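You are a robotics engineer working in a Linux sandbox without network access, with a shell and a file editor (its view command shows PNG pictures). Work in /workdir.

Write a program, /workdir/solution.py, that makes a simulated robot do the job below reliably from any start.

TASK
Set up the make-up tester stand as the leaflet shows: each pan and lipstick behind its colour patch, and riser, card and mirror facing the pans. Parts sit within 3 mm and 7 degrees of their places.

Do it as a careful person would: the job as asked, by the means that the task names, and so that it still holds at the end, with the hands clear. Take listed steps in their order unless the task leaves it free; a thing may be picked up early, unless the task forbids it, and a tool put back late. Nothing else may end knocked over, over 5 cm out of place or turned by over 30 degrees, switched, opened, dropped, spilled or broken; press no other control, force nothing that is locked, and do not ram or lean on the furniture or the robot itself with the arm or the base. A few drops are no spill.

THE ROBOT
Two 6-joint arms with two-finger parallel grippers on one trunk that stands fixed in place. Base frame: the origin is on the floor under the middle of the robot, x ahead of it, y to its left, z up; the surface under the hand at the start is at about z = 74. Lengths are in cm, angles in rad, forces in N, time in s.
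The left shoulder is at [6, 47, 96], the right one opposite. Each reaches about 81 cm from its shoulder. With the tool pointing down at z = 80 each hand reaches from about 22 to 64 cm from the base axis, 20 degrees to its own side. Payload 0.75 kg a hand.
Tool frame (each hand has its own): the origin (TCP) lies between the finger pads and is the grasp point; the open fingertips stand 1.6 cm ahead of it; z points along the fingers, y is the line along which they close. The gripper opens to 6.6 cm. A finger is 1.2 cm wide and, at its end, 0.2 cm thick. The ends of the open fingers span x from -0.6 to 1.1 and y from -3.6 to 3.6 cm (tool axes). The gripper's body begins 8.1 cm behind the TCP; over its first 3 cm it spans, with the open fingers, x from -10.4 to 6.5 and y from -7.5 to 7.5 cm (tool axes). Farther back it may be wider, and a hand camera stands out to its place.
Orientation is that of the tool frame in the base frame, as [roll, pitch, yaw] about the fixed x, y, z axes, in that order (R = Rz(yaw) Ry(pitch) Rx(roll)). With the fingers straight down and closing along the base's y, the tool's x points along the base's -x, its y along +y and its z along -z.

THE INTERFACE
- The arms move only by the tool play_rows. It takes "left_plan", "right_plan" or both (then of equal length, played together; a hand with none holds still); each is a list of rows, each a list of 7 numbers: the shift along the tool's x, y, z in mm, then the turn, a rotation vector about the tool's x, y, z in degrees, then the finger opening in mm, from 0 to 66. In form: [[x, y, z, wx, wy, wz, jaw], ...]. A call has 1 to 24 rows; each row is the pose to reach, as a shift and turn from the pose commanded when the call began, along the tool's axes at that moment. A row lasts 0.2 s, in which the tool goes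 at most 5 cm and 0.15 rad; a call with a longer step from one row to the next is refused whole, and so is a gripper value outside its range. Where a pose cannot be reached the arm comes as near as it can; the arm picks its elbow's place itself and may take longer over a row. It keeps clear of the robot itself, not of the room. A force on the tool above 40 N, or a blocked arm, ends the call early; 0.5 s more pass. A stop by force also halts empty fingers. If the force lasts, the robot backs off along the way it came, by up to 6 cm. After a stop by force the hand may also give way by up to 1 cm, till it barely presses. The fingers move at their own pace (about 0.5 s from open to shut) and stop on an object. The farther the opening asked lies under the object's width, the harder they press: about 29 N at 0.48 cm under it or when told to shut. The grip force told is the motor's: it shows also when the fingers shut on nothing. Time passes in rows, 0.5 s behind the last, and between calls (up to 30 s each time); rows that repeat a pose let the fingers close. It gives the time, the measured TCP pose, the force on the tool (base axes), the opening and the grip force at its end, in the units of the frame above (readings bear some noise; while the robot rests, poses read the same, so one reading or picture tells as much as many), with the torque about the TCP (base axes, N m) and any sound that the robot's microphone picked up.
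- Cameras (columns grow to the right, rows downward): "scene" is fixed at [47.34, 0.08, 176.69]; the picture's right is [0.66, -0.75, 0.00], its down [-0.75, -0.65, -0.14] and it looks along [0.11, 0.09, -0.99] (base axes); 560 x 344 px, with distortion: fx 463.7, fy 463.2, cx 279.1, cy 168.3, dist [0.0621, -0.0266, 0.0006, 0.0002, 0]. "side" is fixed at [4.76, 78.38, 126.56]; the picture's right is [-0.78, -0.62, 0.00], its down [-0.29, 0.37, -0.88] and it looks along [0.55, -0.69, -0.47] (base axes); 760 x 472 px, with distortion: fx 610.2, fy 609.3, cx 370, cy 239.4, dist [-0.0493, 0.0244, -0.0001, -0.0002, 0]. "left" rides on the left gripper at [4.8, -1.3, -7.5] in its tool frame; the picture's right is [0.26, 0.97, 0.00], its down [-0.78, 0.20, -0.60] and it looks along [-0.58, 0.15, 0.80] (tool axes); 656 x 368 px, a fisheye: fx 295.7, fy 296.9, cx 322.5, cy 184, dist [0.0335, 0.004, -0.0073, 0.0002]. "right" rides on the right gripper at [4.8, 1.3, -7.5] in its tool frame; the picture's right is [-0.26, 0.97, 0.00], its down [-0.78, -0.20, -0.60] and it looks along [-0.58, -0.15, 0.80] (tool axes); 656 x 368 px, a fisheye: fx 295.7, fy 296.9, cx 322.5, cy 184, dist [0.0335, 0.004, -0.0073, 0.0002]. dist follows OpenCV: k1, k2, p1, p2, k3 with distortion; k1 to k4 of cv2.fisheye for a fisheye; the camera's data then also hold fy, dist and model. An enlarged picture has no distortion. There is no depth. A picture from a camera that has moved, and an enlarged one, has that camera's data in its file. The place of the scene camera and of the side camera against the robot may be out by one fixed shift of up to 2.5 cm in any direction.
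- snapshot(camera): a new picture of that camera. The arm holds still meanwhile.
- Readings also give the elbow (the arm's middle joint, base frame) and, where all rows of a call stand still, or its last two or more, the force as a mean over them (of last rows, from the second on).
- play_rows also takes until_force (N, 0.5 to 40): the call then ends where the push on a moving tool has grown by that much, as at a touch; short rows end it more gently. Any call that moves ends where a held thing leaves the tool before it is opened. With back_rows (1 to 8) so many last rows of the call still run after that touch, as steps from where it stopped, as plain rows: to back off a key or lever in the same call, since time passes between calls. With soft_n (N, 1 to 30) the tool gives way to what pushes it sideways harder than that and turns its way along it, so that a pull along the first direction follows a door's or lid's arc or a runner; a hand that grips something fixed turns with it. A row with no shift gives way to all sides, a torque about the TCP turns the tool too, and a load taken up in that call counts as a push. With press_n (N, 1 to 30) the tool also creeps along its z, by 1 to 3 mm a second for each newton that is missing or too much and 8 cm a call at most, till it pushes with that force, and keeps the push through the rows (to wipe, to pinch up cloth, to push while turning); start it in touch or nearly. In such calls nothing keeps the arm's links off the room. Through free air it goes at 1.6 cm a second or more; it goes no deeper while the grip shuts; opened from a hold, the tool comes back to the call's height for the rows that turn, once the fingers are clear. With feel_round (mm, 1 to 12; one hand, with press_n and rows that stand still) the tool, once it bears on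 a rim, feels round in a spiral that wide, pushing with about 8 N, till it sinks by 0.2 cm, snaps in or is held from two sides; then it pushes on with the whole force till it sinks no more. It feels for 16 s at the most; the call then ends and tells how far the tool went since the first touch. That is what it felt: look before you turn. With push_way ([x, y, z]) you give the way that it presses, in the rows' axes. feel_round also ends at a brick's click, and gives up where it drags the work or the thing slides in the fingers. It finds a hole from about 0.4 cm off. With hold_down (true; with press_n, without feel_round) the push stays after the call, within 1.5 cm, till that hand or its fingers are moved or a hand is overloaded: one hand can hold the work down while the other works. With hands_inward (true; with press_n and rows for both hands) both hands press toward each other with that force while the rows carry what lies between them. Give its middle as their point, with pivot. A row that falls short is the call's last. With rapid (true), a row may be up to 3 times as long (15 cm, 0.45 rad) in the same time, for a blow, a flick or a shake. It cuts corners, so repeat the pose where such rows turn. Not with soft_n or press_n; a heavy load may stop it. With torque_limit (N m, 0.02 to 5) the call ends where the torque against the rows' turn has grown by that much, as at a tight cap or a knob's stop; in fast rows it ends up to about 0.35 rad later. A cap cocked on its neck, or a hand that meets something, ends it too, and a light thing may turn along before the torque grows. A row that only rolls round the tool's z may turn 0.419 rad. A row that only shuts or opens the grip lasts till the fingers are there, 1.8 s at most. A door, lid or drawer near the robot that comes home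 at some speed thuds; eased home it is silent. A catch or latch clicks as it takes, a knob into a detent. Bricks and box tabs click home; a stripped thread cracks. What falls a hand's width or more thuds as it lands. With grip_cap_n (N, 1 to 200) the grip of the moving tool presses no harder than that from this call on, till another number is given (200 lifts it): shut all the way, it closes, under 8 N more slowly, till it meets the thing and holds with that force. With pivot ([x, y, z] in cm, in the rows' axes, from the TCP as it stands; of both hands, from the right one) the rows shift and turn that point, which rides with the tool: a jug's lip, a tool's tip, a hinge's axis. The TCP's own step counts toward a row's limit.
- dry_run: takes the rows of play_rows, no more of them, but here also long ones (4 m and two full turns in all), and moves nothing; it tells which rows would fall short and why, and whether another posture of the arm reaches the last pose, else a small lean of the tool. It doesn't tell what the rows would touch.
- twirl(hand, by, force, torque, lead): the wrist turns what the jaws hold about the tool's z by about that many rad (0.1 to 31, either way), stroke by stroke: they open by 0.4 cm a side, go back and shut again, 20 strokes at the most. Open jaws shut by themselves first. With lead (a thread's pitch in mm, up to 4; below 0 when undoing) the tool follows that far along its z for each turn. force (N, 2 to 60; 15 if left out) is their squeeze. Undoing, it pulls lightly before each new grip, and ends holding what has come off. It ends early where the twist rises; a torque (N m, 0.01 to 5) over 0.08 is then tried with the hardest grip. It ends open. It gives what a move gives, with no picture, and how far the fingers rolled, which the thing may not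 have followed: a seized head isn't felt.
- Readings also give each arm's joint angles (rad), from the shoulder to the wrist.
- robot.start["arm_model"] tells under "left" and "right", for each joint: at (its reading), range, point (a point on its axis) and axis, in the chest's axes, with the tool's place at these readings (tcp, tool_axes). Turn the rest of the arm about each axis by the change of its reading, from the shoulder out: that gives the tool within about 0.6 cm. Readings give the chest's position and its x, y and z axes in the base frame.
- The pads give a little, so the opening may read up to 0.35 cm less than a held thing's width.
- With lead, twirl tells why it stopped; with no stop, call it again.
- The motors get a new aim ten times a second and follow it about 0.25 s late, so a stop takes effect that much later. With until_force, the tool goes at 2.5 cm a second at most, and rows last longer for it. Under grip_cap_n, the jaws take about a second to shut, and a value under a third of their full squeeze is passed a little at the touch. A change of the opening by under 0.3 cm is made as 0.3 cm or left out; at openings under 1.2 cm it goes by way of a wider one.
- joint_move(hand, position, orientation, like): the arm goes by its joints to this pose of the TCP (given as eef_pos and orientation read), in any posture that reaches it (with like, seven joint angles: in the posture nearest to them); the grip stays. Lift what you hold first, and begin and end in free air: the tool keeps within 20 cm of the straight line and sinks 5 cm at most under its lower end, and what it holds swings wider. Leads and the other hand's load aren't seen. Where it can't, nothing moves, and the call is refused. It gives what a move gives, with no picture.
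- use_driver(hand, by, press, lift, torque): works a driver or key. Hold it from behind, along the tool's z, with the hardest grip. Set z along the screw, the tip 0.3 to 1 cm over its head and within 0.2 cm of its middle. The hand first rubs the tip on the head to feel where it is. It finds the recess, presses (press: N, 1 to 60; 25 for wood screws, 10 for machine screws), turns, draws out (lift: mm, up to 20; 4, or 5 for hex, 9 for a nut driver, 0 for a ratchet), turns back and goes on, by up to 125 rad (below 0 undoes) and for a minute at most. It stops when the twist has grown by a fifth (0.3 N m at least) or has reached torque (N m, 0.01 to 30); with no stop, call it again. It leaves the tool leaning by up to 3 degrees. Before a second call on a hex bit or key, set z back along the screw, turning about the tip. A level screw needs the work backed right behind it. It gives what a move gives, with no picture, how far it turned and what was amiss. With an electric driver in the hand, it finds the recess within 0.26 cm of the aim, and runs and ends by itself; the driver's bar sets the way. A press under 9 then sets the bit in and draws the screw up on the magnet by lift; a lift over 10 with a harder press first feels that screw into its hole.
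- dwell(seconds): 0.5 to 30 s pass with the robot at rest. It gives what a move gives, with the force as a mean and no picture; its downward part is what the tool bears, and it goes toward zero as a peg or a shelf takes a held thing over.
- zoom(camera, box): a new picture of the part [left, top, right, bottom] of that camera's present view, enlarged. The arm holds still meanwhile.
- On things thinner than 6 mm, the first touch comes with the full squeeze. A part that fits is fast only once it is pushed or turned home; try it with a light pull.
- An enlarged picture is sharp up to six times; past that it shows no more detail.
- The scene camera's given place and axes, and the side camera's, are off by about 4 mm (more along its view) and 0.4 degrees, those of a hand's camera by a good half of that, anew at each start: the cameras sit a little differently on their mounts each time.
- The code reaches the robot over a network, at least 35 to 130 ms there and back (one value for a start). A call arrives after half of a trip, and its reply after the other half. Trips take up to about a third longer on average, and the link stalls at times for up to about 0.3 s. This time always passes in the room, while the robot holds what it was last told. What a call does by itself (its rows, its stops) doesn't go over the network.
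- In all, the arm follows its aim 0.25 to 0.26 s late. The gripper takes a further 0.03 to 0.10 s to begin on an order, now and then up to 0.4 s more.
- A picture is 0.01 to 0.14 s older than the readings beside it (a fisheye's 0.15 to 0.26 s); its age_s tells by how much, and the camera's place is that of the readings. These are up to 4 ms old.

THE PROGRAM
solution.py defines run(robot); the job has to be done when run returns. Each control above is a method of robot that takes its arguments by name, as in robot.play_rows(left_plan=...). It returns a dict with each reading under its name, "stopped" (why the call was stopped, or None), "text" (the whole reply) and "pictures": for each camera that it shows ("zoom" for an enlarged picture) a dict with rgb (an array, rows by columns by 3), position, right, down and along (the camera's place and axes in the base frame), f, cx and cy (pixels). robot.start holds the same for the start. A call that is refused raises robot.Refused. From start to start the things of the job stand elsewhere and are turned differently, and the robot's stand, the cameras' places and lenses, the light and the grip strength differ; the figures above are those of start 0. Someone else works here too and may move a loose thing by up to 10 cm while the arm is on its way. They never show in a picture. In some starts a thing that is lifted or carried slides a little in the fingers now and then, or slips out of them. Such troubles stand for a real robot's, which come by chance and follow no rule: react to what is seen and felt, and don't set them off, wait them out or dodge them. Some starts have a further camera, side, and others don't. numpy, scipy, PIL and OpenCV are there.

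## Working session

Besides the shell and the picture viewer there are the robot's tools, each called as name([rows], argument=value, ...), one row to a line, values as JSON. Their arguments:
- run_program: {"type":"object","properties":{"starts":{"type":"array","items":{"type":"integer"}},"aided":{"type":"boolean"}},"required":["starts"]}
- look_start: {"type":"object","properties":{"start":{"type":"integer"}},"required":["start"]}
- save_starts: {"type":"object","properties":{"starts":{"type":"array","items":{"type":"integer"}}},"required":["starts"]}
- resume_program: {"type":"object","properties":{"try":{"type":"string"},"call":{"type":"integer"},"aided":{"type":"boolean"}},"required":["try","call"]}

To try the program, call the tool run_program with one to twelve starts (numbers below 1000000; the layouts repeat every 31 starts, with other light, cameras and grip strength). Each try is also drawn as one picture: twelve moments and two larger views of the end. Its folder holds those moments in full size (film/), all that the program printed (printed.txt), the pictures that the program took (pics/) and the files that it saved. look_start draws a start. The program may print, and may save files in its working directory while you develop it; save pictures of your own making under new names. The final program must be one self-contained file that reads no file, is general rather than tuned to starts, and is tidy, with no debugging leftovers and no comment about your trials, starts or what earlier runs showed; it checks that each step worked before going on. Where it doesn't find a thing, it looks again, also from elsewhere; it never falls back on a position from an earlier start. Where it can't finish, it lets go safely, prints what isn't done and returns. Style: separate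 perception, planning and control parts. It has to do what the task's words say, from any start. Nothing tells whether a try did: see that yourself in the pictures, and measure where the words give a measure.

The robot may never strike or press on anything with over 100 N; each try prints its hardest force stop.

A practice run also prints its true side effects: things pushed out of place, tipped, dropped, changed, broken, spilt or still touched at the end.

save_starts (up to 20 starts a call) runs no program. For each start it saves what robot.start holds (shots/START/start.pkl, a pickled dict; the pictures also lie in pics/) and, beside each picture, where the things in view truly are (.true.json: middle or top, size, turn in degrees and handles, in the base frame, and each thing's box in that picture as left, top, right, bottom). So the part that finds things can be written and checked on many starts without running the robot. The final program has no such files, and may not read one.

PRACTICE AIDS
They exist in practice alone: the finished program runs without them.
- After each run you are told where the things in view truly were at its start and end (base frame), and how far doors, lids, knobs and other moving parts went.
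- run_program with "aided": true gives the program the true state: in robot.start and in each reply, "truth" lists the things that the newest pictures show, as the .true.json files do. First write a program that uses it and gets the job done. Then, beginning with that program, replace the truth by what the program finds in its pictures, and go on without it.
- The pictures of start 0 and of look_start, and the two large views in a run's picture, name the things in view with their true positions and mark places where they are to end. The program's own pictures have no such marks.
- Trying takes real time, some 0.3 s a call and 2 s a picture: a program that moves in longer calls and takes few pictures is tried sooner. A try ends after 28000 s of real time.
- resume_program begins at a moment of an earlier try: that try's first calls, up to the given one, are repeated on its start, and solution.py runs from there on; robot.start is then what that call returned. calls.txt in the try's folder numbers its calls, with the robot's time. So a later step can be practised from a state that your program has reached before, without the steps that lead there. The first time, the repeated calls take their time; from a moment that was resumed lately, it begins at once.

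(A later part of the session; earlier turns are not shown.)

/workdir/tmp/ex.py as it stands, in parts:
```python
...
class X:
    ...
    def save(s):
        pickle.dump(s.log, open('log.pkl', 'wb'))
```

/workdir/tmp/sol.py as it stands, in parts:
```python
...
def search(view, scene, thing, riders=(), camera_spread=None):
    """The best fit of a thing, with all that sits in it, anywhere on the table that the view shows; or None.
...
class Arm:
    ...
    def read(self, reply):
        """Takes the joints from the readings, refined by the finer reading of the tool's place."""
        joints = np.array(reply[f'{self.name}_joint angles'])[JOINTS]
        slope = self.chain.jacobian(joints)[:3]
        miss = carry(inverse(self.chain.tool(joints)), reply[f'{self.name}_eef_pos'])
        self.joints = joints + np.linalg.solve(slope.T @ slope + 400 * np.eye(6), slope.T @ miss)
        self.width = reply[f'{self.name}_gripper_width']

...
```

run_program(starts=[120,121,122,123,124,125,126,127,128,129,130,131])

```text
start 120: the program ran to its end; ended at 1505 s after 651 calls; force stops 0; side effects: none; picture: runs/035_start120/film.png
truly, at the start (base frame, cm): white tester base middle [49.3, 19.5, 76.1], turned -88.0 degrees; black lipstick riser middle [37.1, 24.6, 75.4], turned -91.0 degrees; blue eyeshadow pan middle [35.7, 35.8, 74.7], turned -97.0 degrees; grey eyeshadow pan middle [36.2, 43.9, 74.7], turned 29.0 degrees; brown eyeshadow pan middle [45.7, 35.6, 74.7], turned -75.0 degrees; pink eyeshadow pan middle [50.5, 47.7, 74.7], turned -83.0 degrees; orange eyeshadow pan middle [51.5, 35.4, 74.7], turned -90.0 degrees; green eyeshadow pan middle [44.0, 42.7, 74.7], turned -94.0 degrees; gold eyeshadow pan middle [56.4, 35.6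, 74.7], turned -128.0 degrees; purple eyeshadow pan middle [55.7, 46.4, 74.7], turned -96.0 degrees; orange tester lipstick middle [48.0, 3.0, 77.7], turned -112.0 degrees; purple tester lipstick middle [38.6, -12.7, 77.7], turned 17.0 degrees; red tester lipstick middle [36.4, 8.9, 77.7], turned 16.0 degrees; pink tester lipstick middle [37.6, 4.7, 77.7], turned -76.0 degrees; big blusher brush middle [52.2, -2.6, 80.9], turned -101.0 degrees; slim eyeshadow brush middle [51.3, -7.1, 80.7], turned -101.0 degrees
truly, at the end (base frame, cm): white tester base middle [49.3, 19.5, 76.1], turned -88.0 degrees; black lipstick riser middle [52.7, 23.2, 77.0], turned -88.0 degrees; blue eyeshadow pan middle [48.1, 21.0, 75.8], turned 92.0 degrees; grey eyeshadow pan middle [43.4, 28.8, 75.8], turned -179.0 degrees; brown eyeshadow pan middle [43.8, 16.9, 75.8], turned -178.0 degrees; pink eyeshadow pan middle [47.9, 29.0, 75.8], turned 92.0 degrees; orange eyeshadow pan middle [43.7, 20.8, 75.8], turned 2.0 degrees; green eyeshadow pan middle [48.3, 17.0, 75.8], turned -88.0 degrees; gold eyeshadow pan middle [43.5, 24.9, 75.8], turned 92.0 degrees; purple eyeshadow pan middle [48.0, 25.0, 75.8], turned 92.0 degrees; orange tester lipstick middle [52.8, 21.2, 80.6], turned 2.0 degrees; purple tester lipstick middle [52.9, 17.2, 80.6], turned 91.0 degrees; red tester lipstick middle [52.6, 29.2, 80.6], turned 1.0 degrees; pink tester lipstick middle [52.7, 25.2, 80.6], turned 2.0 degrees; big blusher brush middle [44.8, 12.6, 82.1], turned -73.0 degrees; slim eyeshadow brush middle [47.5, 9.2, 81.9], turned -52.0 degrees
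651 calls 2395s cpu 372 {'zoom': 554, 'nzoom': 226, 'play_rows': 1293, 'nplay_rows': 425} Trouble: the green pan is not where it was. | Trouble: the grey pan is not where it was. | Trouble: the grey pan is not where it was. | Trouble: the grey pan or its place was not found. | Trouble: the grey pan or its place was not found. | Trouble: the grey pan or its place was not found. | Trouble: the grey pan or its place was not found. | Trouble: the grey pan or its place was not found. | All parts are in place.

start 121: the program ran to its end; ended at 1015 s after 532 calls; force stops 0; side effects: none; picture: runs/035_start121/film.png
truly, at the start (base frame, cm): white tester base middle [55.3, 12.1, 76.1], turned -94.0 degrees; black lipstick riser middle [41.3, 14.8, 75.4], turned -82.0 degrees; blue eyeshadow pan middle [39.5, 28.1, 74.7], turned -109.0 degrees; grey eyeshadow pan middle [41.8, 37.0, 74.7], turned -144.0 degrees; brown eyeshadow pan middle [45.9, 28.7, 74.7], turned -90.0 degrees; pink eyeshadow pan middle [49.1, 41.0, 74.7], turned -76.0 degrees; orange eyeshadow pan middle [54.6, 29.3, 74.7], turned 31.0 degrees; green eyeshadow pan middle [56.1, 42.3, 74.7], turned -70.0 degrees; gold eyeshadow pan middle [55.5, 35.2, 74.7], turned -106.0 degrees; purple eyeshadow pan middle [62.0, 27.8, 74.7], turned -101.0 degrees; orange tester lipstick middle [41.2, 3.7, 77.7], turned -79.0 degrees; purple tester lipstick middle [44.8, -4.5, 77.7], turned -62.0 degrees; red tester lipstick middle [56.1, -3.9, 77.7], turned 41.0 degrees; pink tester lipstick middle [48.4, -14.4, 77.7], turned -54.0 degrees; big blusher brush middle [55.8, -10.5, 80.9], turned -77.0 degrees; slim eyeshadow brush middle [56.8, -14.8, 80.7], turned -77.0 degrees
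truly, at the end (base frame, cm): white tester base middle [55.3, 12.1, 76.1], turned -94.0 degrees; black lipstick riser middle [59.1, 15.3, 77.0], turned -94.0 degrees; blue eyeshadow pan middle [54.3, 13.6, 75.8], turned 86.0 degrees; grey eyeshadow pan middle [50.4, 22.0, 75.8], turned -94.0 degrees; brown eyeshadow pan middle [49.5, 10.0, 75.8], turned 176.0 degrees; pink eyeshadow pan middle [54.9, 21.6, 75.8], turned 86.0 degrees; orange eyeshadow pan middle [49.8, 14.0, 75.8], turned -94.0 degrees; green eyeshadow pan middle [54.0, 9.7, 75.8], turned -94.0 degrees; gold eyeshadow pan middle [50.1, 18.0, 75.8], turned 86.0 degrees; purple eyeshadow pan middle [54.6, 17.6, 75.8], turned 176.0 degrees; orange tester lipstick middle [58.9, 13.3, 80.6], turned -95.0 degrees; purple tester lipstick middle [58.6, 9.3, 80.6], turned -4.0 degrees; red tester lipstick middle [59.5, 21.2, 80.6], turned 86.0 degrees; pink tester lipstick middle [59.2, 17.2, 80.6], turned 176.0 degrees; big blusher brush middle [50.0, 5.6, 82.1], turned -57.0 degrees; slim eyeshadow brush middle [52.4, 2.0, 81.9], turned -41.0 degrees
532 calls 1703s cpu 186 {'zoom': 431, 'nzoom': 182, 'play_rows': 921, 'nplay_rows': 350} All parts are in place.

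start 122: the program ran to its end; ended at 1165 s after 592 calls; force stops 0; side effects: none; picture: runs/035_start122/film.png
truly, at the start (base frame, cm): white tester base middle [56.2, 14.2, 76.1], turned -91.0 degrees; black lipstick riser middle [40.4, 16.9, 75.4], turned -80.0 degrees; blue eyeshadow pan middle [42.0, 33.0, 74.7], turned -47.0 degrees; grey eyeshadow pan middle [39.9, 38.7, 74.7], turned -71.0 degrees; brown eyeshadow pan middle [48.2, 29.7, 74.7], turned -65.0 degrees; pink eyeshadow pan middle [44.7, 39.4, 74.7], turned -84.0 degrees; orange eyeshadow pan middle [54.6, 30.9, 74.7], turned -102.0 degrees; green eyeshadow pan middle [55.7, 43.6, 74.7], turned 152.0 degrees; gold eyeshadow pan middle [54.5, 35.8, 74.7], turned -74.0 degrees; purple eyeshadow pan middle [59.7, 35.1, 74.7], turned -74.0 degrees; orange tester lipstick middle [42.3, -7.3, 77.7], turned -88.0 degrees; purple tester lipstick middle [40.2, -12.1, 77.7], turned -88.0 degrees; red tester lipstick middle [39.3, -1.1, 77.7], turned -69.0 degrees; pink tester lipstick middle [38.1, -7.9, 77.7], turned -79.0 degrees; big blusher brush middle [54.8, -4.0, 80.9], turned -75.0 degrees; slim eyeshadow brush middle [55.9, -8.3, 80.7], turned -75.0 degrees
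truly, at the end (base frame, cm): white tester base middle [56.3, 14.2, 76.1], turned -91.0 degrees; black lipstick riser middle [59.8, 17.6, 77.0], turned -91.0 degrees; blue eyeshadow pan middle [55.2, 15.8, 75.8], turned -1.0 degrees; grey eyeshadow pan middle [50.8, 23.8, 75.8], turned 89.0 degrees; brown eyeshadow pan middle [50.6, 11.9, 75.8], turned 179.0 degrees; pink eyeshadow pan middle [55.3, 23.8, 75.8], turned 89.0 degrees; orange eyeshadow pan middle [50.7, 15.9, 75.8], turned -92.0 degrees; green eyeshadow pan middle [55.1, 11.7, 75.8], turned 179.0 degrees; gold eyeshadow pan middle [50.8, 19.9, 75.8], turned 179.0 degrees; purple eyeshadow pan middle [55.3, 19.7, 75.8], turned -91.0 degrees; orange tester lipstick middle [59.7, 15.7, 80.6], turned -1.0 degrees; purple tester lipstick middle [59.7, 11.7, 80.6], turned -1.0 degrees; red tester lipstick middle [60.0, 23.6, 80.6], turned -1.0 degrees; pink tester lipstick middle [59.9, 19.6, 80.6], turned -1.0 degrees; big blusher brush middle [51.3, 7.5, 82.1], turned -107.0 degrees; slim eyeshadow brush middle [53.8, 4.0, 81.9], turned -90.0 degrees
592 calls 1905s cpu 210 {'zoom': 440, 'nzoom': 192, 'play_rows': 1112, 'nplay_rows': 400} Trouble: the fingers missed the pink pan. | Trouble: the pink pan is not turned as it was. | Trouble: the fingers missed the mirror. | Trouble: the fingers missed the mirror. | Trouble: the fingers missed the mirror. | Trouble: the fingers missed the mirror. | Trouble: the fingers missed the mirror. | Trouble: the fingers missed the mirror. | All parts are in place.

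start 123: the program ran to its end; ended at 1009 s after 521 calls; force stops 0; side effects: none; picture: runs/035_start123/film.png
truly, at the start (base frame, cm): white tester base middle [54.3, 11.0, 76.1], turned -89.0 degrees; black lipstick riser middle [39.9, 9.0, 75.4], turned 92.0 degrees; blue eyeshadow pan middle [39.1, 32.1, 74.7], turned -101.0 degrees; grey eyeshadow pan middle [43.2, 40.1, 74.7], turned -96.0 degrees; brown eyeshadow pan middle [49.4, 32.4, 74.7], turned -116.0 degrees; pink eyeshadow pan middle [58.0, 43.9, 74.7], turned -89.0 degrees; orange eyeshadow pan middle [44.7, 27.0, 74.7], turned -84.0 degrees; green eyeshadow pan middle [53.3, 42.2, 74.7], turned -98.0 degrees; gold eyeshadow pan middle [58.1, 28.9, 74.7], turned -166.0 degrees; purple eyeshadow pan middle [58.8, 35.1, 74.7], turned -93.0 degrees; orange tester lipstick middle [41.4, -7.0, 77.7], turned -87.0 degrees; purple tester lipstick middle [38.7, -11.4, 77.7], turned -85.0 degrees; red tester lipstick middle [47.5, -4.7, 77.7], turned -110.0 degrees; pink tester lipstick middle [48.8, -12.6, 77.7], turned -73.0 degrees; big blusher brush middle [56.6, -6.6, 80.9], turned -96.0 degrees; slim eyeshadow brush middle [56.2, -11.1, 80.7], turned -96.0 degrees
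truly, at the end (base frame, cm): white tester base middle [54.3, 11.0, 76.1], turned -89.0 degrees; black lipstick riser middle [57.7, 14.5, 77.0], turned -89.0 degrees; blue eyeshadow pan middle [53.1, 12.5, 75.8], turned 91.0 degrees; grey eyeshadow pan middle [48.5, 20.4, 75.8], turned -90.0 degrees; brown eyeshadow pan middle [48.7, 8.4, 75.8], turned 1.0 degrees; pink eyeshadow pan middle [53.0, 20.5, 75.8], turned -179.0 degrees; orange eyeshadow pan middle [48.6, 12.4, 75.8], turned -180.0 degrees; green eyeshadow pan middle [53.1, 8.5, 75.8], turned -89.0 degrees; gold eyeshadow pan middle [48.6, 16.4, 75.8], turned 91.0 degrees; purple eyeshadow pan middle [53.1, 16.4, 75.8], turned -179.0 degrees; orange tester lipstick middle [57.7, 12.5, 80.6], turned 1.0 degrees; purple tester lipstick middle [57.8, 8.5, 80.6], turned -89.0 degrees; red tester lipstick middle [57.6, 20.6, 80.6], turned -89.0 degrees; pink tester lipstick middle [57.7, 16.5, 80.6], turned 91.0 degrees; big blusher brush middle [49.6, 4.1, 82.1], turned -18.0 degrees; slim eyeshadow brush middle [52.2, 0.7, 81.9], turned -17.0 degrees
521 calls 1637s cpu 185 {'zoom': 399, 'nzoom': 175, 'play_rows': 897, 'nplay_rows': 346} All parts are in place.

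start 124: the program ran to its end; ended at 961 s after 496 calls; force stops 0; side effects: none; picture: runs/035_start124/film.png
truly, at the start (base frame, cm): white tester base middle [54.0, 14.5, 76.1], turned -94.0 degrees; black lipstick riser middle [39.1, 9.6, 75.4], turned -94.0 degrees; blue eyeshadow pan middle [39.6, 33.1, 74.7], turned -70.0 degrees; grey eyeshadow pan middle [40.9, 28.2, 74.7], turned -74.0 degrees; brown eyeshadow pan middle [48.6, 30.8, 74.7], turned -81.0 degrees; pink eyeshadow pan middle [42.0, 39.2, 74.7], turned -69.0 degrees; orange eyeshadow pan middle [55.6, 31.0, 74.7], turned 11.0 degrees; green eyeshadow pan middle [55.1, 38.6, 74.7], turned 54.0 degrees; gold eyeshadow pan middle [61.3, 30.4, 74.7], turned 174.0 degrees; purple eyeshadow pan middle [65.0, 41.6, 74.7], turned -102.0 degrees; orange tester lipstick middle [38.9, -7.3, 77.7], turned -117.0 degrees; purple tester lipstick middle [39.6, -1.2, 77.7], turned -62.0 degrees; red tester lipstick middle [42.9, -7.1, 77.7], turned -68.0 degrees; pink tester lipstick middle [47.6, -10.5, 77.7], turned -108.0 degrees; big blusher brush middle [54.4, -10.2, 80.9], turned -72.0 degrees; slim eyeshadow brush middle [55.8, -14.5, 80.7], turned -72.0 degrees
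truly, at the end (base frame, cm): white tester base middle [54.0, 14.4, 76.1], turned -94.0 degrees; black lipstick riser middle [57.8, 17.7, 77.0], turned -94.0 degrees; blue eyeshadow pan middle [53.0, 16.0, 75.8], turned 86.0 degrees; grey eyeshadow pan middle [49.1, 24.3, 75.8], turned 86.0 degrees; brown eyeshadow pan middle [48.2, 12.4, 75.8], turned 176.0 degrees; pink eyeshadow pan middle [53.6, 24.0, 75.8], turned 86.0 degrees; orange eyeshadow pan middle [48.5, 16.4, 75.8], turned -93.0 degrees; green eyeshadow pan middle [52.7, 12.0, 75.8], turned -4.0 degrees; gold eyeshadow pan middle [48.8, 20.4, 75.8], turned 86.0 degrees; purple eyeshadow pan middle [53.3, 20.0, 75.8], turned 176.0 degrees; orange tester lipstick middle [57.6, 15.7, 80.6], turned -94.0 degrees; purple tester lipstick middle [57.3, 11.7, 80.6], turned -3.0 degrees; red tester lipstick middle [58.2, 23.7, 80.6], turned -4.0 degrees; pink tester lipstick middle [57.9, 19.7, 80.6], turned 176.0 degrees; big blusher brush middle [48.7, 8.0, 82.1], turned -23.0 degrees; slim eyeshadow brush middle [51.1, 4.3, 81.9], turned -18.0 degrees
496 calls 1505s cpu 167 {'zoom': 384, 'nzoom': 169, 'play_rows': 835, 'nplay_rows': 327} All parts are in place.

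start 125: the program ran to its end; ended at 972 s after 522 calls; force stops 0; side effects: none; picture: runs/035_start125/film.png
truly, at the start (base frame, cm): white tester base middle [56.1, 13.4, 76.1], turned -90.0 degrees; black lipstick riser middle [41.3, 12.0, 75.4], turned -110.0 degrees; blue eyeshadow pan middle [41.5, 29.7, 74.7], turned -98.0 degrees; grey eyeshadow pan middle [43.1, 35.0, 74.7], turned 95.0 degrees; brown eyeshadow pan middle [39.9, 24.0, 74.7], turned -75.0 degrees; pink eyeshadow pan middle [47.7, 32.7, 74.7], turned -88.0 degrees; orange eyeshadow pan middle [54.0, 33.6, 74.7], turned -97.0 degrees; green eyeshadow pan middle [47.4, 40.3, 74.7], turned -100.0 degrees; gold eyeshadow pan middle [60.2, 31.1, 74.7], turned -123.0 degrees; purple eyeshadow pan middle [63.1, 38.5, 74.7], turned -68.0 degrees; orange tester lipstick middle [40.4, 0.3, 77.7], turned -50.0 degrees; purple tester lipstick middle [44.5, -15.2, 77.7], turned -109.0 degrees; red tester lipstick middle [44.9, -0.7, 77.7], turned -77.0 degrees; pink tester lipstick middle [39.5, -10.0, 77.7], turned -59.0 degrees; big blusher brush middle [55.5, -8.7, 80.9], turned -82.0 degrees; slim eyeshadow brush middle [56.1, -13.2, 80.7], turned -82.0 degrees
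truly, at the end (base frame, cm): white tester base middle [56.1, 13.4, 76.1], turned -90.0 degrees; black lipstick riser middle [59.6, 16.9, 77.0], turned -90.0 degrees; blue eyeshadow pan middle [55.0, 14.9, 75.8], turned 90.0 degrees; grey eyeshadow pan middle [50.5, 22.9, 75.8], turned -90.0 degrees; brown eyeshadow pan middle [50.6, 10.8, 75.8], turned -90.0 degrees; pink eyeshadow pan middle [55.0, 22.9, 75.8], turned 90.0 degrees; orange eyeshadow pan middle [50.6, 14.9, 75.8], turned 90.0 degrees; green eyeshadow pan middle [55.0, 10.9, 75.8], turned -180.0 degrees; gold eyeshadow pan middle [50.5, 18.9, 75.8], turned 179.0 degrees; purple eyeshadow pan middle [55.0, 18.9, 75.8], turned -90.0 degrees; orange tester lipstick middle [59.7, 14.9, 80.6], turned 0.0 degrees; purple tester lipstick middle [59.7, 10.9, 80.6], turned 0.0 degrees; red tester lipstick middle [59.6, 22.9, 80.6], turned 0.0 degrees; pink tester lipstick middle [59.6, 18.9, 80.6], turned 0.0 degrees; big blusher brush middle [51.4, 6.6, 82.1], turned -36.0 degrees; slim eyeshadow brush middle [53.9, 3.0, 81.9], turned -17.0 degrees
522 calls 1621s cpu 180 {'zoom': 420, 'nzoom': 180, 'play_rows': 870, 'nplay_rows': 342} Trouble: the rose lipstick is not turned as it was. | All parts are in place.

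start 126: the program ran to its end; ended at 1502 s after 679 calls; force stops 0; side effects: none; picture: runs/035_start126/film.png
truly, at the start (base frame, cm): white tester base middle [48.7, 12.1, 76.1], turned -88.0 degrees; black lipstick riser middle [34.7, 14.2, 75.4], turned -88.0 degrees; blue eyeshadow pan middle [36.6, 27.7, 74.7], turned -113.0 degrees; grey eyeshadow pan middle [36.2, 35.2, 74.7], turned -123.0 degrees; brown eyeshadow pan middle [42.4, 32.4, 74.7], turned -72.0 degrees; pink eyeshadow pan middle [57.1, 44.5, 74.7], turned -53.0 degrees; orange eyeshadow pan middle [52.0, 29.0, 74.7], turned -113.0 degrees; green eyeshadow pan middle [49.3, 34.3, 74.7], turned -110.0 degrees; gold eyeshadow pan middle [57.1, 30.4, 74.7], turned -104.0 degrees; purple eyeshadow pan middle [49.0, 42.5, 74.7], turned -102.0 degrees; orange tester lipstick middle [35.9, -0.9, 77.7], turned -44.0 degrees; purple tester lipstick middle [35.1, -12.2, 77.7], turned -87.0 degrees; red tester lipstick middle [38.6, -5.8, 77.7], turned -123.0 degrees; pink tester lipstick middle [42.5, -15.4, 77.7], turned -108.0 degrees; big blusher brush middle [49.9, -9.1, 80.9], turned -93.0 degrees; slim eyeshadow brush middle [49.6, -13.5, 80.7], turned -93.0 degrees
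truly, at the end (base frame, cm): white tester base middle [48.7, 12.1, 76.1], turned -88.0 degrees; black lipstick riser middle [52.1, 15.7, 77.0], turned -88.0 degrees; blue eyeshadow pan middle [47.6, 13.6, 75.8], turned 92.0 degrees; grey eyeshadow pan middle [42.8, 21.3, 75.8], turned -88.0 degrees; brown eyeshadow pan middle [47.3, 21.5, 75.8], turned -88.0 degrees; pink eyeshadow pan middle [57.1, 44.5, 74.7], turned -53.0 degrees; orange eyeshadow pan middle [43.1, 13.4, 75.8], turned -178.0 degrees; green eyeshadow pan middle [47.7, 9.5, 75.8], turned -88.0 degrees; gold eyeshadow pan middle [43.0, 17.4, 75.8], turned -178.0 degrees; purple eyeshadow pan middle [47.5, 17.5, 75.8], turned 93.0 degrees; orange tester lipstick middle [52.2, 13.7, 80.6], turned 2.0 degrees; purple tester lipstick middle [52.3, 9.7, 80.6], turned 2.0 degrees; red tester lipstick middle [51.9, 21.7, 80.6], turned -88.0 degrees; pink tester lipstick middle [52.0, 17.7, 80.6], turned 92.0 degrees; big blusher brush middle [44.1, 5.1, 82.1], turned -15.0 degrees; slim eyeshadow brush middle [46.9, 1.7, 81.9], turned 0.0 degrees
679 calls 2248s cpu 355 {'zoom': 516, 'nzoom': 237, 'play_rows': 1205, 'nplay_rows': 442} Trouble: the brown pan or its place was not found. | Trouble: the brown pan or its place was not found. | Trouble: the brown pan or its place was not found. | Trouble: the brown pan or its place was not found. | Trouble: the brown pan or its place was not found. | Trouble: the brown pan or its place was not found. | Trouble: the brown pan or its place was not found. | Trouble: the brown pan or its place was not found. | Not in place: brown pan.

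start 127: the program ran to its end; ended at 1032 s after 536 calls; force stops 0; side effects: none; picture: runs/035_start127/film.png
truly, at the start (base frame, cm): white tester base middle [53.6, 15.1, 76.1], turned -90.0 degrees; black lipstick riser middle [39.8, 11.7, 75.4], turned 104.0 degrees; blue eyeshadow pan middle [40.0, 31.4, 74.7], turned -53.0 degrees; grey eyeshadow pan middle [55.6, 44.3, 74.7], turned -87.0 degrees; brown eyeshadow pan middle [48.4, 31.3, 74.7], turned -134.0 degrees; pink eyeshadow pan middle [42.7, 37.9, 74.7], turned -63.0 degrees; orange eyeshadow pan middle [55.3, 31.9, 74.7], turned -111.0 degrees; green eyeshadow pan middle [49.4, 40.7, 74.7], turned 121.0 degrees; gold eyeshadow pan middle [61.3, 32.6, 74.7], turned -79.0 degrees; purple eyeshadow pan middle [62.1, 39.3, 74.7], turned -81.0 degrees; orange tester lipstick middle [40.9, -1.1, 77.7], turned -61.0 degrees; purple tester lipstick middle [43.1, -6.2, 77.7], turned -108.0 degrees; red tester lipstick middle [52.5, -0.7, 77.7], turned -96.0 degrees; pink tester lipstick middle [44.9, -2.0, 77.7], turned -89.0 degrees; big blusher brush middle [54.1, -8.3, 80.9], turned -83.0 degrees; slim eyeshadow brush middle [54.7, -12.7, 80.7], turned -83.0 degrees
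truly, at the end (base frame, cm): white tester base middle [53.6, 15.0, 76.1], turned -90.0 degrees; black lipstick riser middle [57.1, 18.6, 77.0], turned -90.0 degrees; blue eyeshadow pan middle [52.5, 16.6, 75.8], turned 0.0 degrees; grey eyeshadow pan middle [48.0, 24.5, 75.8], turned 0.0 degrees; brown eyeshadow pan middle [48.0, 12.6, 75.8], turned 180.0 degrees; pink eyeshadow pan middle [52.6, 24.5, 75.8], turned -90.0 degrees; orange eyeshadow pan middle [48.0, 16.6, 75.8], turned 180.0 degrees; green eyeshadow pan middle [52.5, 12.6, 75.8], turned 0.0 degrees; gold eyeshadow pan middle [48.1, 20.6, 75.8], turned -179.0 degrees; purple eyeshadow pan middle [52.5, 20.6, 75.8], turned -90.0 degrees; orange tester lipstick middle [57.1, 16.5, 80.6], turned -1.0 degrees; purple tester lipstick middle [57.1, 12.6, 80.6], turned 0.0 degrees; red tester lipstick middle [57.1, 24.6, 80.6], turned -90.0 degrees; pink tester lipstick middle [57.1, 20.6, 80.6], turned 0.0 degrees; big blusher brush middle [48.8, 8.3, 82.1], turned -36.0 degrees; slim eyeshadow brush middle [51.4, 4.8, 81.9], turned -20.0 degrees
536 calls 1725s cpu 204 {'zoom': 432, 'nzoom': 182, 'play_rows': 932, 'nplay_rows': 354} All parts are in place.

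start 128: the program ran to its end; ended at 984 s after 507 calls; force stops 0; side effects: none; picture: runs/035_start128/film.png
truly, at the start (base frame, cm): white tester base middle [54.6, 13.4, 76.1], turned -97.0 degrees; black lipstick riser middle [39.0, 9.4, 75.4], turned -91.0 degrees; blue eyeshadow pan middle [40.6, 28.5, 74.7], turned 115.0 degrees; grey eyeshadow pan middle [44.4, 40.6, 74.7], turned -62.0 degrees; brown eyeshadow pan middle [46.1, 30.7, 74.7], turned -97.0 degrees; pink eyeshadow pan middle [54.7, 42.9, 74.7], turned -94.0 degrees; orange eyeshadow pan middle [51.2, 33.3, 74.7], turned -101.0 degrees; green eyeshadow pan middle [53.7, 38.1, 74.7], turned -76.0 degrees; gold eyeshadow pan middle [57.3, 30.3, 74.7], turned -72.0 degrees; purple eyeshadow pan middle [59.9, 35.4, 74.7], turned -91.0 degrees; orange tester lipstick middle [42.8, -3.5, 77.7], turned -58.0 degrees; purple tester lipstick middle [40.8, -13.7, 77.7], turned -61.0 degrees; red tester lipstick middle [49.9, -3.0, 77.7], turned -83.0 degrees; pink tester lipstick middle [48.3, -15.9, 77.7], turned -112.0 degrees; big blusher brush middle [55.7, -8.0, 80.9], turned -84.0 degrees; slim eyeshadow brush middle [56.2, -12.5, 80.7], turned -84.0 degrees
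truly, at the end (base frame, cm): white tester base middle [54.6, 13.4, 76.1], turned -97.0 degrees; black lipstick riser middle [58.5, 16.5, 77.0], turned -97.0 degrees; blue eyeshadow pan middle [53.7, 15.0, 75.8], turned -7.0 degrees; grey eyeshadow pan middle [50.1, 23.5, 75.8], turned -96.0 degrees; brown eyeshadow pan middle [48.7, 11.5, 75.8], turned 173.0 degrees; pink eyeshadow pan middle [54.6, 23.0, 75.8], turned 83.0 degrees; orange eyeshadow pan middle [49.2, 15.5, 75.8], turned 84.0 degrees; green eyeshadow pan middle [53.2, 11.0, 75.8], turned 173.0 degrees; gold eyeshadow pan middle [49.7, 19.5, 75.8], turned 174.0 degrees; purple eyeshadow pan middle [54.2, 19.0, 75.8], turned 174.0 degrees; orange tester lipstick middle [58.3, 14.5, 80.6], turned -7.0 degrees; purple tester lipstick middle [57.8, 10.5, 80.6], turned -7.0 degrees; red tester lipstick middle [59.2, 22.4, 80.6], turned -7.0 degrees; pink tester lipstick middle [58.7, 18.4, 80.6], turned -6.0 degrees; big blusher brush middle [49.0, 7.2, 82.1], turned -24.0 degrees; slim eyeshadow brush middle [51.2, 3.4, 81.9], turned -43.0 degrees
507 calls 1590s cpu 176 {'zoom': 400, 'nzoom': 175, 'play_rows': 859, 'nplay_rows': 332} All parts are in place.

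start 129: the program ran to its end; ended at 1012 s after 531 calls; force stops 0; side effects: none; picture: runs/035_start129/film.png
truly, at the start (base frame, cm): white tester base middle [50.4, 16.6, 76.1], turned -97.0 degrees; black lipstick riser middle [35.9, 23.4, 75.4], turned -79.0 degrees; blue eyeshadow pan middle [35.7, 36.8, 74.7], turned 139.0 degrees; grey eyeshadow pan middle [46.4, 50.1, 74.7], turned -101.0 degrees; brown eyeshadow pan middle [45.7, 32.7, 74.7], turned -75.0 degrees; pink eyeshadow pan middle [52.8, 47.9, 74.7], turned 13.0 degrees; orange eyeshadow pan middle [52.7, 32.9, 74.7], turned -96.0 degrees; green eyeshadow pan middle [46.4, 40.7, 74.7], turned -70.0 degrees; gold eyeshadow pan middle [52.4, 38.3, 74.7], turned -90.0 degrees; purple eyeshadow pan middle [58.2, 39.4, 74.7], turned -69.0 degrees; orange tester lipstick middle [33.7, 0.6, 77.7], turned -105.0 degrees; purple tester lipstick middle [46.6, -10.8, 77.7], turned -141.0 degrees; red tester lipstick middle [39.3, -1.5, 77.7], turned -96.0 degrees; pink tester lipstick middle [38.4, -5.8, 77.7], turned -70.0 degrees; big blusher brush middle [52.2, -1.7, 80.9], turned -83.0 degrees; slim eyeshadow brush middle [52.8, -6.1, 80.7], turned -83.0 degrees
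truly, at the end (base frame, cm): white tester base middle [50.4, 16.6, 76.1], turned -97.0 degrees; black lipstick riser middle [54.3, 19.7, 77.0], turned -97.0 degrees; blue eyeshadow pan middle [49.5, 18.2, 75.8], turned 174.0 degrees; grey eyeshadow pan middle [45.9, 26.7, 75.8], turned -97.0 degrees; brown eyeshadow pan middle [44.6, 14.8, 75.8], turned -97.0 degrees; pink eyeshadow pan middle [50.4, 26.2, 75.8], turned 173.0 degrees; orange eyeshadow pan middle [45.0, 18.8, 75.8], turned -7.0 degrees; green eyeshadow pan middle [49.0, 14.3, 75.8], turned 84.0 degrees; gold eyeshadow pan middle [45.5, 22.7, 75.8], turned -97.0 degrees; purple eyeshadow pan middle [50.0, 22.1, 75.8], turned 174.0 degrees; orange tester lipstick middle [54.1, 17.7, 80.6], turned -7.0 degrees; purple tester lipstick middle [53.6, 13.7, 80.6], turned -97.0 degrees; red tester lipstick middle [55.0, 25.7, 80.6], turned -6.0 degrees; pink tester lipstick middle [54.5, 21.6, 80.6], turned -7.0 degrees; big blusher brush middle [44.9, 10.4, 82.1], turned -25.0 degrees; slim eyeshadow brush middle [47.0, 6.6, 81.9], turned -60.0 degrees
531 calls 1692s cpu 201 {'zoom': 423, 'nzoom': 186, 'play_rows': 916, 'nplay_rows': 345} Trouble: the riser is not where it was. | Trouble: the card has slid in the fingers. | Trouble: the mirror has slid in the fingers. | All parts are in place.

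start 130: the program ran to its end; ended at 1219 s after 580 calls; force stops 0; side effects: none; picture: runs/035_start130/film.png
truly, at the start (base frame, cm): white tester base middle [55.6, 12.8, 76.1], turned -91.0 degrees; black lipstick riser middle [39.3, 18.9, 75.4], turned -93.0 degrees; blue eyeshadow pan middle [44.8, 28.4, 74.7], turned -97.0 degrees; grey eyeshadow pan middle [50.9, 45.5, 74.7], turned -99.0 degrees; brown eyeshadow pan middle [50.1, 31.9, 74.7], turned -54.0 degrees; pink eyeshadow pan middle [45.5, 38.7, 74.7], turned -92.0 degrees; orange eyeshadow pan middle [57.5, 28.7, 74.7], turned -89.0 degrees; green eyeshadow pan middle [54.4, 39.4, 74.7], turned 31.0 degrees; gold eyeshadow pan middle [62.4, 29.6, 74.7], turned -91.0 degrees; purple eyeshadow pan middle [69.1, 40.5, 74.7], turned -101.0 degrees; orange tester lipstick middle [41.4, 3.9, 77.7], turned -55.0 degrees; purple tester lipstick middle [39.9, -11.8, 77.7], turned -132.0 degrees; red tester lipstick middle [52.9, -11.4, 77.7], turned -77.0 degrees; pink tester lipstick middle [46.4, -12.5, 77.7], turned -69.0 degrees; big blusher brush middle [58.4, -8.9, 80.9], turned -93.0 degrees; slim eyeshadow brush middle [58.1, -13.4, 80.7], turned -93.0 degrees
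truly, at the end (base frame, cm): white tester base middle [55.6, 12.8, 76.1], turned -91.0 degrees; black lipstick riser middle [52.1, 27.0, 75.4], turned 4.0 degrees; blue eyeshadow pan middle [54.5, 14.3, 75.8], turned -91.0 degrees; grey eyeshadow pan middle [50.2, 22.4, 75.8], turned -91.0 degrees; brown eyeshadow pan middle [49.9, 10.4, 75.8], turned -92.0 degrees; pink eyeshadow pan middle [54.7, 22.3, 75.8], turned 88.0 degrees; orange eyeshadow pan middle [50.1, 14.4, 75.8], turned 179.0 degrees; green eyeshadow pan middle [54.4, 10.3, 75.8], turned 89.0 degrees; gold eyeshadow pan middle [50.1, 18.4, 75.8], turned 179.0 degrees; purple eyeshadow pan middle [54.6, 18.3, 75.8], turned 179.0 degrees; orange tester lipstick middle [41.4, 3.9, 77.7], turned -55.0 degrees; purple tester lipstick middle [39.9, -11.8, 77.7], turned -132.0 degrees; red tester lipstick middle [52.9, -11.4, 77.7], turned -77.0 degrees; pink tester lipstick middle [46.4, -12.5, 77.7], turned -69.0 degrees; big blusher brush middle [50.7, 6.1, 82.1], turned -31.0 degrees; slim eyeshadow brush middle [53.1, 2.5, 81.9], turned -128.0 degrees
580 calls 2027s cpu 346 {'zoom': 465, 'nzoom': 202, 'play_rows': 1032, 'nplay_rows': 378} Trouble: the riser did not go in. | Trouble: the riser slipped out of the fingers. | Trouble: the fingers missed the riser. | Trouble: no way was found for the riser. | Trouble: no way was found for the riser. | Trouble: no way was found for the riser. | Trouble: no way was found for the riser. | Trouble: no way was found for the riser. | Not in place: riser, purple lipstick, orange lipstick, rose lipstick, red lipstick.

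start 131: the program ran to its end; ended at 951 s after 500 calls; force stops 0; side effects: none; picture: runs/035_start131/film.png
truly, at the start (base frame, cm): white tester base middle [50.8, 12.0, 76.1], turned -88.0 degrees; black lipstick riser middle [37.8, 5.7, 75.4], turned -96.0 degrees; blue eyeshadow pan middle [39.0, 30.8, 74.7], turned 66.0 degrees; grey eyeshadow pan middle [35.1, 25.6, 74.7], turned -91.0 degrees; brown eyeshadow pan middle [44.5, 27.7, 74.7], turned -81.0 degrees; pink eyeshadow pan middle [40.8, 39.5, 74.7], turned -126.0 degrees; orange eyeshadow pan middle [50.3, 31.9, 74.7], turned -33.0 degrees; green eyeshadow pan middle [50.8, 42.0, 74.7], turned 136.0 degrees; gold eyeshadow pan middle [58.5, 32.1, 74.7], turned -101.0 degrees; purple eyeshadow pan middle [57.2, 41.1, 74.7], turned -168.0 degrees; orange tester lipstick middle [37.0, -7.1, 77.7], turned -89.0 degrees; purple tester lipstick middle [36.6, -12.9, 77.7], turned -68.0 degrees; red tester lipstick middle [43.1, -4.6, 77.7], turned -80.0 degrees; pink tester lipstick middle [42.0, -8.9, 77.7], turned -80.0 degrees; big blusher brush middle [52.0, -7.9, 80.9], turned -84.0 degrees; slim eyeshadow brush middle [52.5, -12.4, 80.7], turned -84.0 degrees
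truly, at the end (base frame, cm): white tester base middle [50.8, 12.0, 76.1], turned -88.0 degrees; black lipstick riser middle [54.2, 15.6, 77.0], turned -88.0 degrees; blue eyeshadow pan middle [49.6, 13.5, 75.8], turned 93.0 degrees; grey eyeshadow pan middle [44.8, 21.3, 75.8], turned 92.0 degrees; brown eyeshadow pan middle [45.3, 9.2, 75.8], turned 92.0 degrees; pink eyeshadow pan middle [49.3, 21.5, 75.8], turned -87.0 degrees; orange eyeshadow pan middle [45.1, 13.3, 75.8], turned -178.0 degrees; green eyeshadow pan middle [49.8, 9.5, 75.8], turned 92.0 degrees; gold eyeshadow pan middle [45.0, 17.2, 75.8], turned -178.0 degrees; purple eyeshadow pan middle [49.5, 17.4, 75.8], turned -177.0 degrees; orange tester lipstick middle [54.3, 13.6, 80.6], turned 2.0 degrees; purple tester lipstick middle [54.4, 9.6, 80.6], turned 2.0 degrees; red tester lipstick middle [53.9, 21.6, 80.6], turned 2.0 degrees; pink tester lipstick middle [54.1, 17.6, 80.6], turned 2.0 degrees; big blusher brush middle [46.3, 5.0, 82.1], turned -16.0 degrees; slim eyeshadow brush middle [49.0, 1.6, 81.9], turned 1.0 degrees
500 calls 1615s cpu 191 {'zoom': 419, 'nzoom': 175, 'play_rows': 849, 'nplay_rows': 325} All parts are in place.
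```

```bash
cd /workdir; head -16 runs/035_start126/log.txt | cut -c1-260; sed -n '/== pink pan/,/== orange pan/p' runs/035_start126/log.txt | head -20 | cut -c1-200
```

```text
  look 9 l 0.01cm 0.0d base:0.9/0.9/757 0.6s
  found 9 foot(69.6,-15.4,-80) greenP(48.5,33.8,-19) brownP(50.1,-8.6,-2) orangeP(51.4,28.7,69) goldP(56.4,30.2,78) orangeL(36.4,-2.0,137) redL(39.3,-6.8,139) 19.1s
  look 13 r 0.02cm 0.1d base:0.8/0.9/976 0.8s
  found 13 blueP(35.9,26.8,-21) pinkP(41.6,31.8,19) brownP(41.6,31.8,20) greyP(35.2,34.3,59) riser(34.6,13.2,94) 9.4s
  look 16 l 1.02cm 0.9d base:0.8/1.0/685 0.7s
  found 16 purpleP(47.8,42.0,-10) 2.8s
  look 19 r 0.24cm 0.6d base:0.7/0.9/689 1.6s
  found 19 holder(50.7,-14.9,-91) purpleL(36.2,-13.1,88) roseL(43.7,-16.0,73) 2.9s
== green pan call 19
green pan cost 0.74 [('left', 15, 0.0, 2.67), ('left', 15, 0.0, 2.67)] 2
  look 22 l 0.45cm 0.6d base:0.8/0.9/703 riser:0.3/0.6/212 2.1s
  look 24 l 0.03cm 0.1d base:0.6/0.9/549 riser:0.4/0.6/174 0.6s
  found 24 riser(34.6,13.0,-86) 1.2s
  look 29 l 0.08cm 0.3d base:0.8/1.0/323 0.8s
  look 30 r 0.18cm 0.8d base:0.9/0.9/812 0.7s
  part [29, 30] 0.72/0.92/263 [ 0.07 -0.01  0.02] [-0.1 -1.2  0.6]
== pink pan call 109
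pink pan cost 0.74 [('left', 15, 0.0, 2.67), ('left', 15, 0.0, 2.67)] 2
  look 112 l 0.07cm 0.2d base:0.9/1.0/59 0.3s
  look 114 l 0.03cm 0.1d  0.2s
  look 119 l 0.04cm 0.5d base:0.8/0.9/269 brownP:0.0/0.0/106 0.2s
  found 119  0.3s
  look 120 r 0.02cm 0.1d base:0.9/0.9/425 0.5s
  found 120  0.3s
  part [119, 120] 0.76/0.60/254 [ 0.05 -0.03 -0.04] [-0.2  1.6  0.5]
  look 124 l 0.05cm 0.1d base:0.8/0.9/184 0.2s
  found 124  0.2s
  look 125 r 0.04cm 0.0d base:0.9/0.9/494 0.4s
  found 125  0.3s
  part [124, 125] 0.50/0.48/231 [0.   0.   0.03] [-0.3 -0.4  0.7]
   miss [-0.04 -0.    0.83] [-0.1 -0.2  0. ]
   sunk [ 0.    0.   -0.05] [0.09 0.02 0.05]
  look 129 l 0.08cm 0.3d base:0.9/0.9/376 0.3s
  found 129  0.2s
  look 130 r 0.06cm 0.1d base:0.9/0.9/522 0.9s
  found 130  0.2s
```

```bash
cd /workdir && sed -n '/== riser/,/== card/p' runs/035_start130/log.txt | head -90 | cut -c1-130 | grep -v "^  look"
```

```text
== riser call 222
riser cost 1.09 [('left', 20, 0.0, 3.4), ('left', 20, 0.0, 3.4)] 2
  part [234, 235] 0.68/0.95/356 [-0.36 -0.01  0.  ] [-0.4  0.1  0.2]
  part [239, 240] 0.58/0.95/347 [0.07 0.   0.05] [-0.2  0.   0.3]
   miss [0.06 0.05 1.46] [ 0.1 -0.   0.1]
   sunk [0.   0.   0.25] [-0.04  0.21  0.65]
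   sunk [ 0.01 -0.25  0.25] [-0.07  0.06  0.54]
   sunk [-0.02 -0.46  0.25] [-0.08 -0.03  0.55]
   sunk [ 0.17 -0.45  0.25] [-0.06 -0.02  0.58]
   sunk [ 0.33 -0.18  0.25] [0.05 0.18 0.7 ]
   sunk [ 0.16 -0.04  0.25] [0.03 0.21 0.67]
   sunk [-0.06 -0.21  0.25] [0.05 0.25 0.81]
  part [250, 251] 0.68/0.96/352 [ 0.03 -0.01 -0.07] [-0.3  0.1  0.2]
  part [255, 256] 0.52/0.95/357 [-0.02 -0.02 -0.09] [-0.4 -0.2  0.2]
   miss [-0.02 -0.21  0.73] [-0.5  0.   0. ]
  part [262, 263] 0.62/0.96/352 [ 0.02 -0.01  0.09] [-0.3  0.4  0.2]
   miss [0.23 0.33 1.39] [ 0.8 -0.   0.2]
  part [269, 270] 0.57/0.95/350 [-0.02 -0.01  0.02] [-0.3 -0.   0.2]
   miss [-0.03  0.14  1.29] [ 0.1 -0.1  0. ]
   sunk [0.   0.   0.25] [0.08 0.18 0.65]
   sunk [-0.1  -0.22  0.25] [-0.05 -0.01  0.52]
   sunk [-0.15 -0.39  0.25] [-0.16 -0.14  0.56]
   sunk [ 0.14 -0.4   0.25] [-0.07 -0.07  0.55]
   sunk [ 0.35 -0.17  0.25] [0.03 0.06 0.59]
   sunk [0.22 0.02 0.25] [0.19 0.21 0.63]
   sunk [-0.17 -0.15  0.25] [0.06 0.08 0.64]
  part [279, 280] 0.68/0.95/348 [ 0.06 -0.    0.1 ] [-0.3  0.3  0.2]
  part [284, 285] 0.47/0.96/355 [-0.11  0.   -0.21] [ 0.1 -0.1  0.2]
   miss [-0.06  0.08  1.2 ] [ 0.8 -0.2 -0.3]
   sunk [0.   0.   0.25] [-0.1   0.03  0.5 ]
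   sunk [-0.06  0.02 -0.15] [-0.15  0.08  0.44]
  part [291] 0.74/0.96/233 [0.   0.02 0.06] [-0.2 -0.1  0.2]
  part [295, 296] 0.56/0.96/351 [ 0.08 -0.    0.02] [-0.1  0.2  0.2]
   miss [ 0.08 -0.15  0.82] [-0.2  0.4 -0. ]
  part [301, 302] 0.48/0.95/352 [-0.    0.    0.02] [ 0.1 -0.2  0.2]
   miss [0.03 0.01 1.23] [ 0.3 -0.3 -0. ]
   sunk [0.   0.   0.25] [-0.03  0.05  0.59]
   sunk [ 0.01 -0.1   0.25] [-0.05  0.09  0.55]
   sunk [-0.05 -0.35  0.25] [-0.11 -0.08  0.58]
   sunk [ 0.2  -0.43  0.25] [-0.07 -0.03  0.57]
   sunk [ 0.35 -0.17  0.25] [-0.01  0.05  0.59]
   sunk [0.24 0.04 0.25] [-0.01  0.08  0.6 ]
   sunk [0.05 0.   0.25] [-0.01  0.13  0.59]
  part [311, 312] 0.67/0.95/344 [ 0.02 -0.    0.14] [-0.3  0.2  0.2]
Trouble: the riser did not go in.
riser cost 1.27 [('left', 21, 0, 3.4), ('left', 21, 0, 3.4)] 2
  part [316] 0.74/0.93/123 [ 0.11 -0.01 -0.12] [-0.2 -0.2  0.2]
   sunk [ 0.    0.   -0.12] [-0.03 -0.   -0.06]
riser cost 1.26 [('left', 15, 0.0, 3.4), ('left', 15, 0.0, 3.4)] 2
  STOPPED 329 stopped in row 6 (left hand): the held thing left the tool; the commanded pose is now the measured one | 'st positio
Trouble: the riser slipped out of the fingers.
  found 334 riser(51.9,26.0,-176) 13.3s
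  found 336 riser(51.6,26.5,179) 9.2s
```

```bash
cd /workdir && cat > tmp/rs.py <<'EOF'
import glob,re,sys
name=sys.argv[1]
for d in sorted(glob.glob('/workdir/runs/0[23]*')):
    if int(d.split('/')[-1][:3])<int(sys.argv[2]): continue
    try: L=open(d+'/log.txt').read()
    except: continue
    m=re.search(r'== %s call.*?(?=\n== |\Z)'%name,L,re.S)
    if not m: continue
    out=[]
    for l in m.group(0).splitlines():
        if 'cost' in l: out.append('T'+''.join(re.findall(r"\('(.)\w+', (\d+)",l)[0]) if '[' in l else 'X')
        if l.startswith('   sunk'):
            v=[float(x) for x in re.findall(r'-?\d+\.\d*',l)]; out.append(('!' if v[2]<0 else '')+f'{v[5]*100:.0f}')
        if l.startswith('   miss'): out.append('|')
    print(d.split('/')[-1],' '.join(out))
EOF
python3 tmp/rs.py riser 28; grep -n "def gap_between" -A22 src/p10_geometry.py; cat src/p45_calibration.py | sed -n '/class DeadBand/,$p'
```

```text
028_start68 Tl20 | 38 !5
028_start74 Tl10 Tl10 | | | 69 75 71 71 72 72 60 | 64 64 66 62 65 63 64 | | | 26 !20
028_start79 Tl20 | 77 77 83 72 74 72 75 | | | 71 54 68 63 65 72 65 | 72 63 67 67 74 72 21 !5
028_start80 Tl10 | 41 !-13
028_start81 Tl15 | | 51 30 !-1
028_start82 Tl10 Tl10 Tl15 Tl20 Tl5 Tl25 Tl0 Tl30 Tl0 Tl35
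028_start83 Tl15 | | 11 !9
028_start85 Tl20 | | 51 !46 | 61 64 62 61 64 64 34 !-10
028_start86 Tl10 | 35 !-1
028_start88 Tl10 | 41 !-1
028_start89 Tl10 | 28 !-1
028_start90 Tl20 | 72 60 65 65 64 64 74 | 65 68 41 !-8
029_start82 Tl10 | 78 75 50 !48 | 46 !-0
030_start101 Tl25 | | | 21 !-5
030_start102 Tl20 Tl20 | | 55 59 55 61 65 70 73 | 62 52 53 57 70 79 33 !7
030_start103 Tl15 Tl15 | | 64 18 !-7
030_start104 Tl10 | | 17 !7
030_start106 Tl10 | 39 !9
030_start109 Tl10 !4 Tl25 | 75 51 !54 | | | 19 !-7
030_start118 Tl10 | 32 !6
030_start91 Tl20 | 80 23 !24
030_start92 Tl15 | 62 48 !-4
030_start95 Tl10 | | 27 !-5
030_start96 Tl10 | 73 75 61 59 59 64 63 | | | 51 50 !53 | 17 !-1
030_start98 Tl10 | 63 66 66 63 63 60 52 | 55 52 54 52 53 58 59 | | 57 55 59 60 64 57 42 !37 | 64 67 66 65 64 62 42 !-4
031_start103 Tl15
031_start82 Tl10 Tl10 | 51 37 !-6
032_start103 Tl15 Tl15 | | 55 40 !59 | 11 !-2
032_start82 Tl10 Tl10 | 76 70 69 72 72 76 54 | 61 52 51 !-4
033_start82 Tl90 !-6 Tl10 | 74 72 67 73 74 75 44 !2
034_start110 Tl20 | | 46 !12
035_start120 Tl10 | 66 65 65 63 65 67 65 | 71 66 57 60 63 69 56 | 46 !-4
035_start121 Tl20 | 71 53 59 66 67 70 45 !50 | | 70 73 64 68 67 71 66 | 20 !2
035_start122 Tl15 | 50 !-8
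035_start123 Tl15 | | 62 60 57 58 62 65 17 !-1
035_start124 Tl10 | 79 80 56 59 63 62 10 !-11
035_start125 Tl20 | | | 19 !2
035_start126 Tl10 | 52 48 !47 | | 62 32 !-4
035_start127 Tl10 | | | 67 67 52 55 54 52 47 !-7
035_start128 Tl15 | 56 59 68 67 64 59 57 | 35 !-4
035_start129 Tl10 Tl5 | 62 49 !6
035_start130 Tl20 | 65 54 55 58 70 67 81 | | | 65 52 56 55 59 63 64 | 50 !44 | | 59 55 58 57 59 60 59 Tl21 !-6 Tl15 Tl90 X X X X X X
035_start131 Tl10 | 56 53 64 15 !-6
209:def gap_between(shape, pose, other, other_pose, within=3.0):
210-    """About the gap between two bodies, as far as it is less than within."""
211-    relative = inverse(other_pose) @ pose
212-    middle = carry(relative, shape.middle[None])
213-    if length(middle[0] - other.middle) > shape.radius + other.radius + within \
214-            or other.distance(middle) > shape.radius + within:
215-        return within
216-    gap = min(within, other.distance(carry(relative, shape.probes)))
217-    if gap < other.radius:
218-        gap = min(gap, shape.distance(carry(inverse(relative), other.probes)))
219-    return gap
220-
221-
class DeadBand:
    """How far the aim of each soft joint has to lead it: by a sag, and by a slack toward the way it goes."""
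    SLACK = np.array([0.0022, 0.020, 0.0063, 0.0028, 0.0032, 0.0027])
    WANDER = np.array([0.0025, 0.008, 0.005, 0.004, 0.004, 0.004])
    TREMOR = np.repeat([0.04, 0.0022], 3)

    def __init__(self, chain):
        self.chain, self.sag, self.slack = chain, np.zeros(6), self.SLACK.copy()
        self.covariance = np.diag(np.r_[2 * self.WANDER, 0.2 * self.SLACK] ** 2)

    def lead(self, joints, ways):
        """The farther the links reach out, the more their weight bears on the shoulder and the elbow."""
        upper = self.chain.upper * math.sin(joints[1] + self.chain.crook)
        fore = self.chain.forearm * math.sin(joints[1] + joints[2])
        weight = np.array([0, 7 + 0.48 * upper + 0.28 * fore, 0.48 * fore - 6, 0, 0, 0]) / 1000
        return self.sag - weight + ways * self.slack * (1, 0.62 + 0.009 * (upper + fore), 1, 1, 1, 1)

    def blur(self, travel):
        """Sag and slack change with the posture."""
        self.covariance += min(travel, 1.5) * np.diag(np.r_[self.WANDER, 0.08 * self.SLACK] ** 2)

    def learn(self, joints, ways, shortfall):
        """Takes in by how much the joints missed their goal."""
        moved = ways != 0
        slopes = np.hstack([np.eye(6), np.diag(ways)])[moved]
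        tremor = np.linalg.solve(self.chain.jacobian(joints), np.diag(self.TREMOR))[moved]
        noise = tremor @ tremor.T + np.diag((0.0005 + 0.05 * self.SLACK[moved]) ** 2)
        gain = self.covariance @ slopes.T @ np.linalg.inv(slopes @ self.covariance @ slopes.T + noise)
        change = gain @ shortfall[moved]
        self.covariance -= gain @ slopes @ self.covariance
        self.sag, self.slack = self.sag + change[:6], np.clip(self.slack + change[6:], 0.4 * self.SLACK, 2 * self.SLACK)
```

```bash
cd /workdir && cat > tmp/rs2.py <<'EOF'
import glob,re,sys,numpy as np
from PIL import Image,ImageDraw
name=sys.argv[1]; R=[]; F=[]
for d in sorted(glob.glob('/workdir/runs/0[23]*')):
    if int(d.split('/')[-1][:3])<int(sys.argv[2]): continue
    try: L=open(d+'/log.txt').read()
    except: continue
    m=re.search(r'== %s call.*?(?=\n== |\Z)'%name,L,re.S)
    if not m: continue
    for l in m.group(0).splitlines():
        if l.startswith('   sunk'):
            v=[float(x) for x in re.findall(r'-?\d+\.\d*',l)]
            (R if v[2]>0 else F).append(v)
R=np.array(R); F=np.array(F)
im=Image.new('RGB',(1200,600),'white'); dr=ImageDraw.Draw(im)
for k in np.arange(-0.4,0.41,0.1):
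    c=(0,0,0) if abs(k)<.01 else (220,220,220)
    for o in (0,600): dr.line([(o+300+600*k,0),(o+300+600*k,600)],c); dr.line([(o,300-600*k),(o+600,300-600*k)],c)
for v in R:
    c=(0,160,0) if v[5]<0.45 else (255,160,0) if v[5]<0.6 else (255,0,0); x,y=300+600*v[3],300-600*v[4]; dr.ellipse([x-4,y-4,x+4,y+4],c)
for v in F:
    c=(0,160,0) if v[5]<0.3 else (255,0,0); x,y=900+600*v[3],300-600*v[4]; dr.ellipse([x-4,y-4,x+4,y+4],c)
im.save('/workdir/tmp/m.png'); ok=F[F[:,5]<0.3]; print(ok[:,3:].mean(0),ok[:,3:].std(0),len(ok))
EOF
python3 tmp/rs2.py riser 25
```

```text
[-0.1122449   0.03122449 -0.00428571] [0.1034559  0.05224091 0.07142857] 49
```

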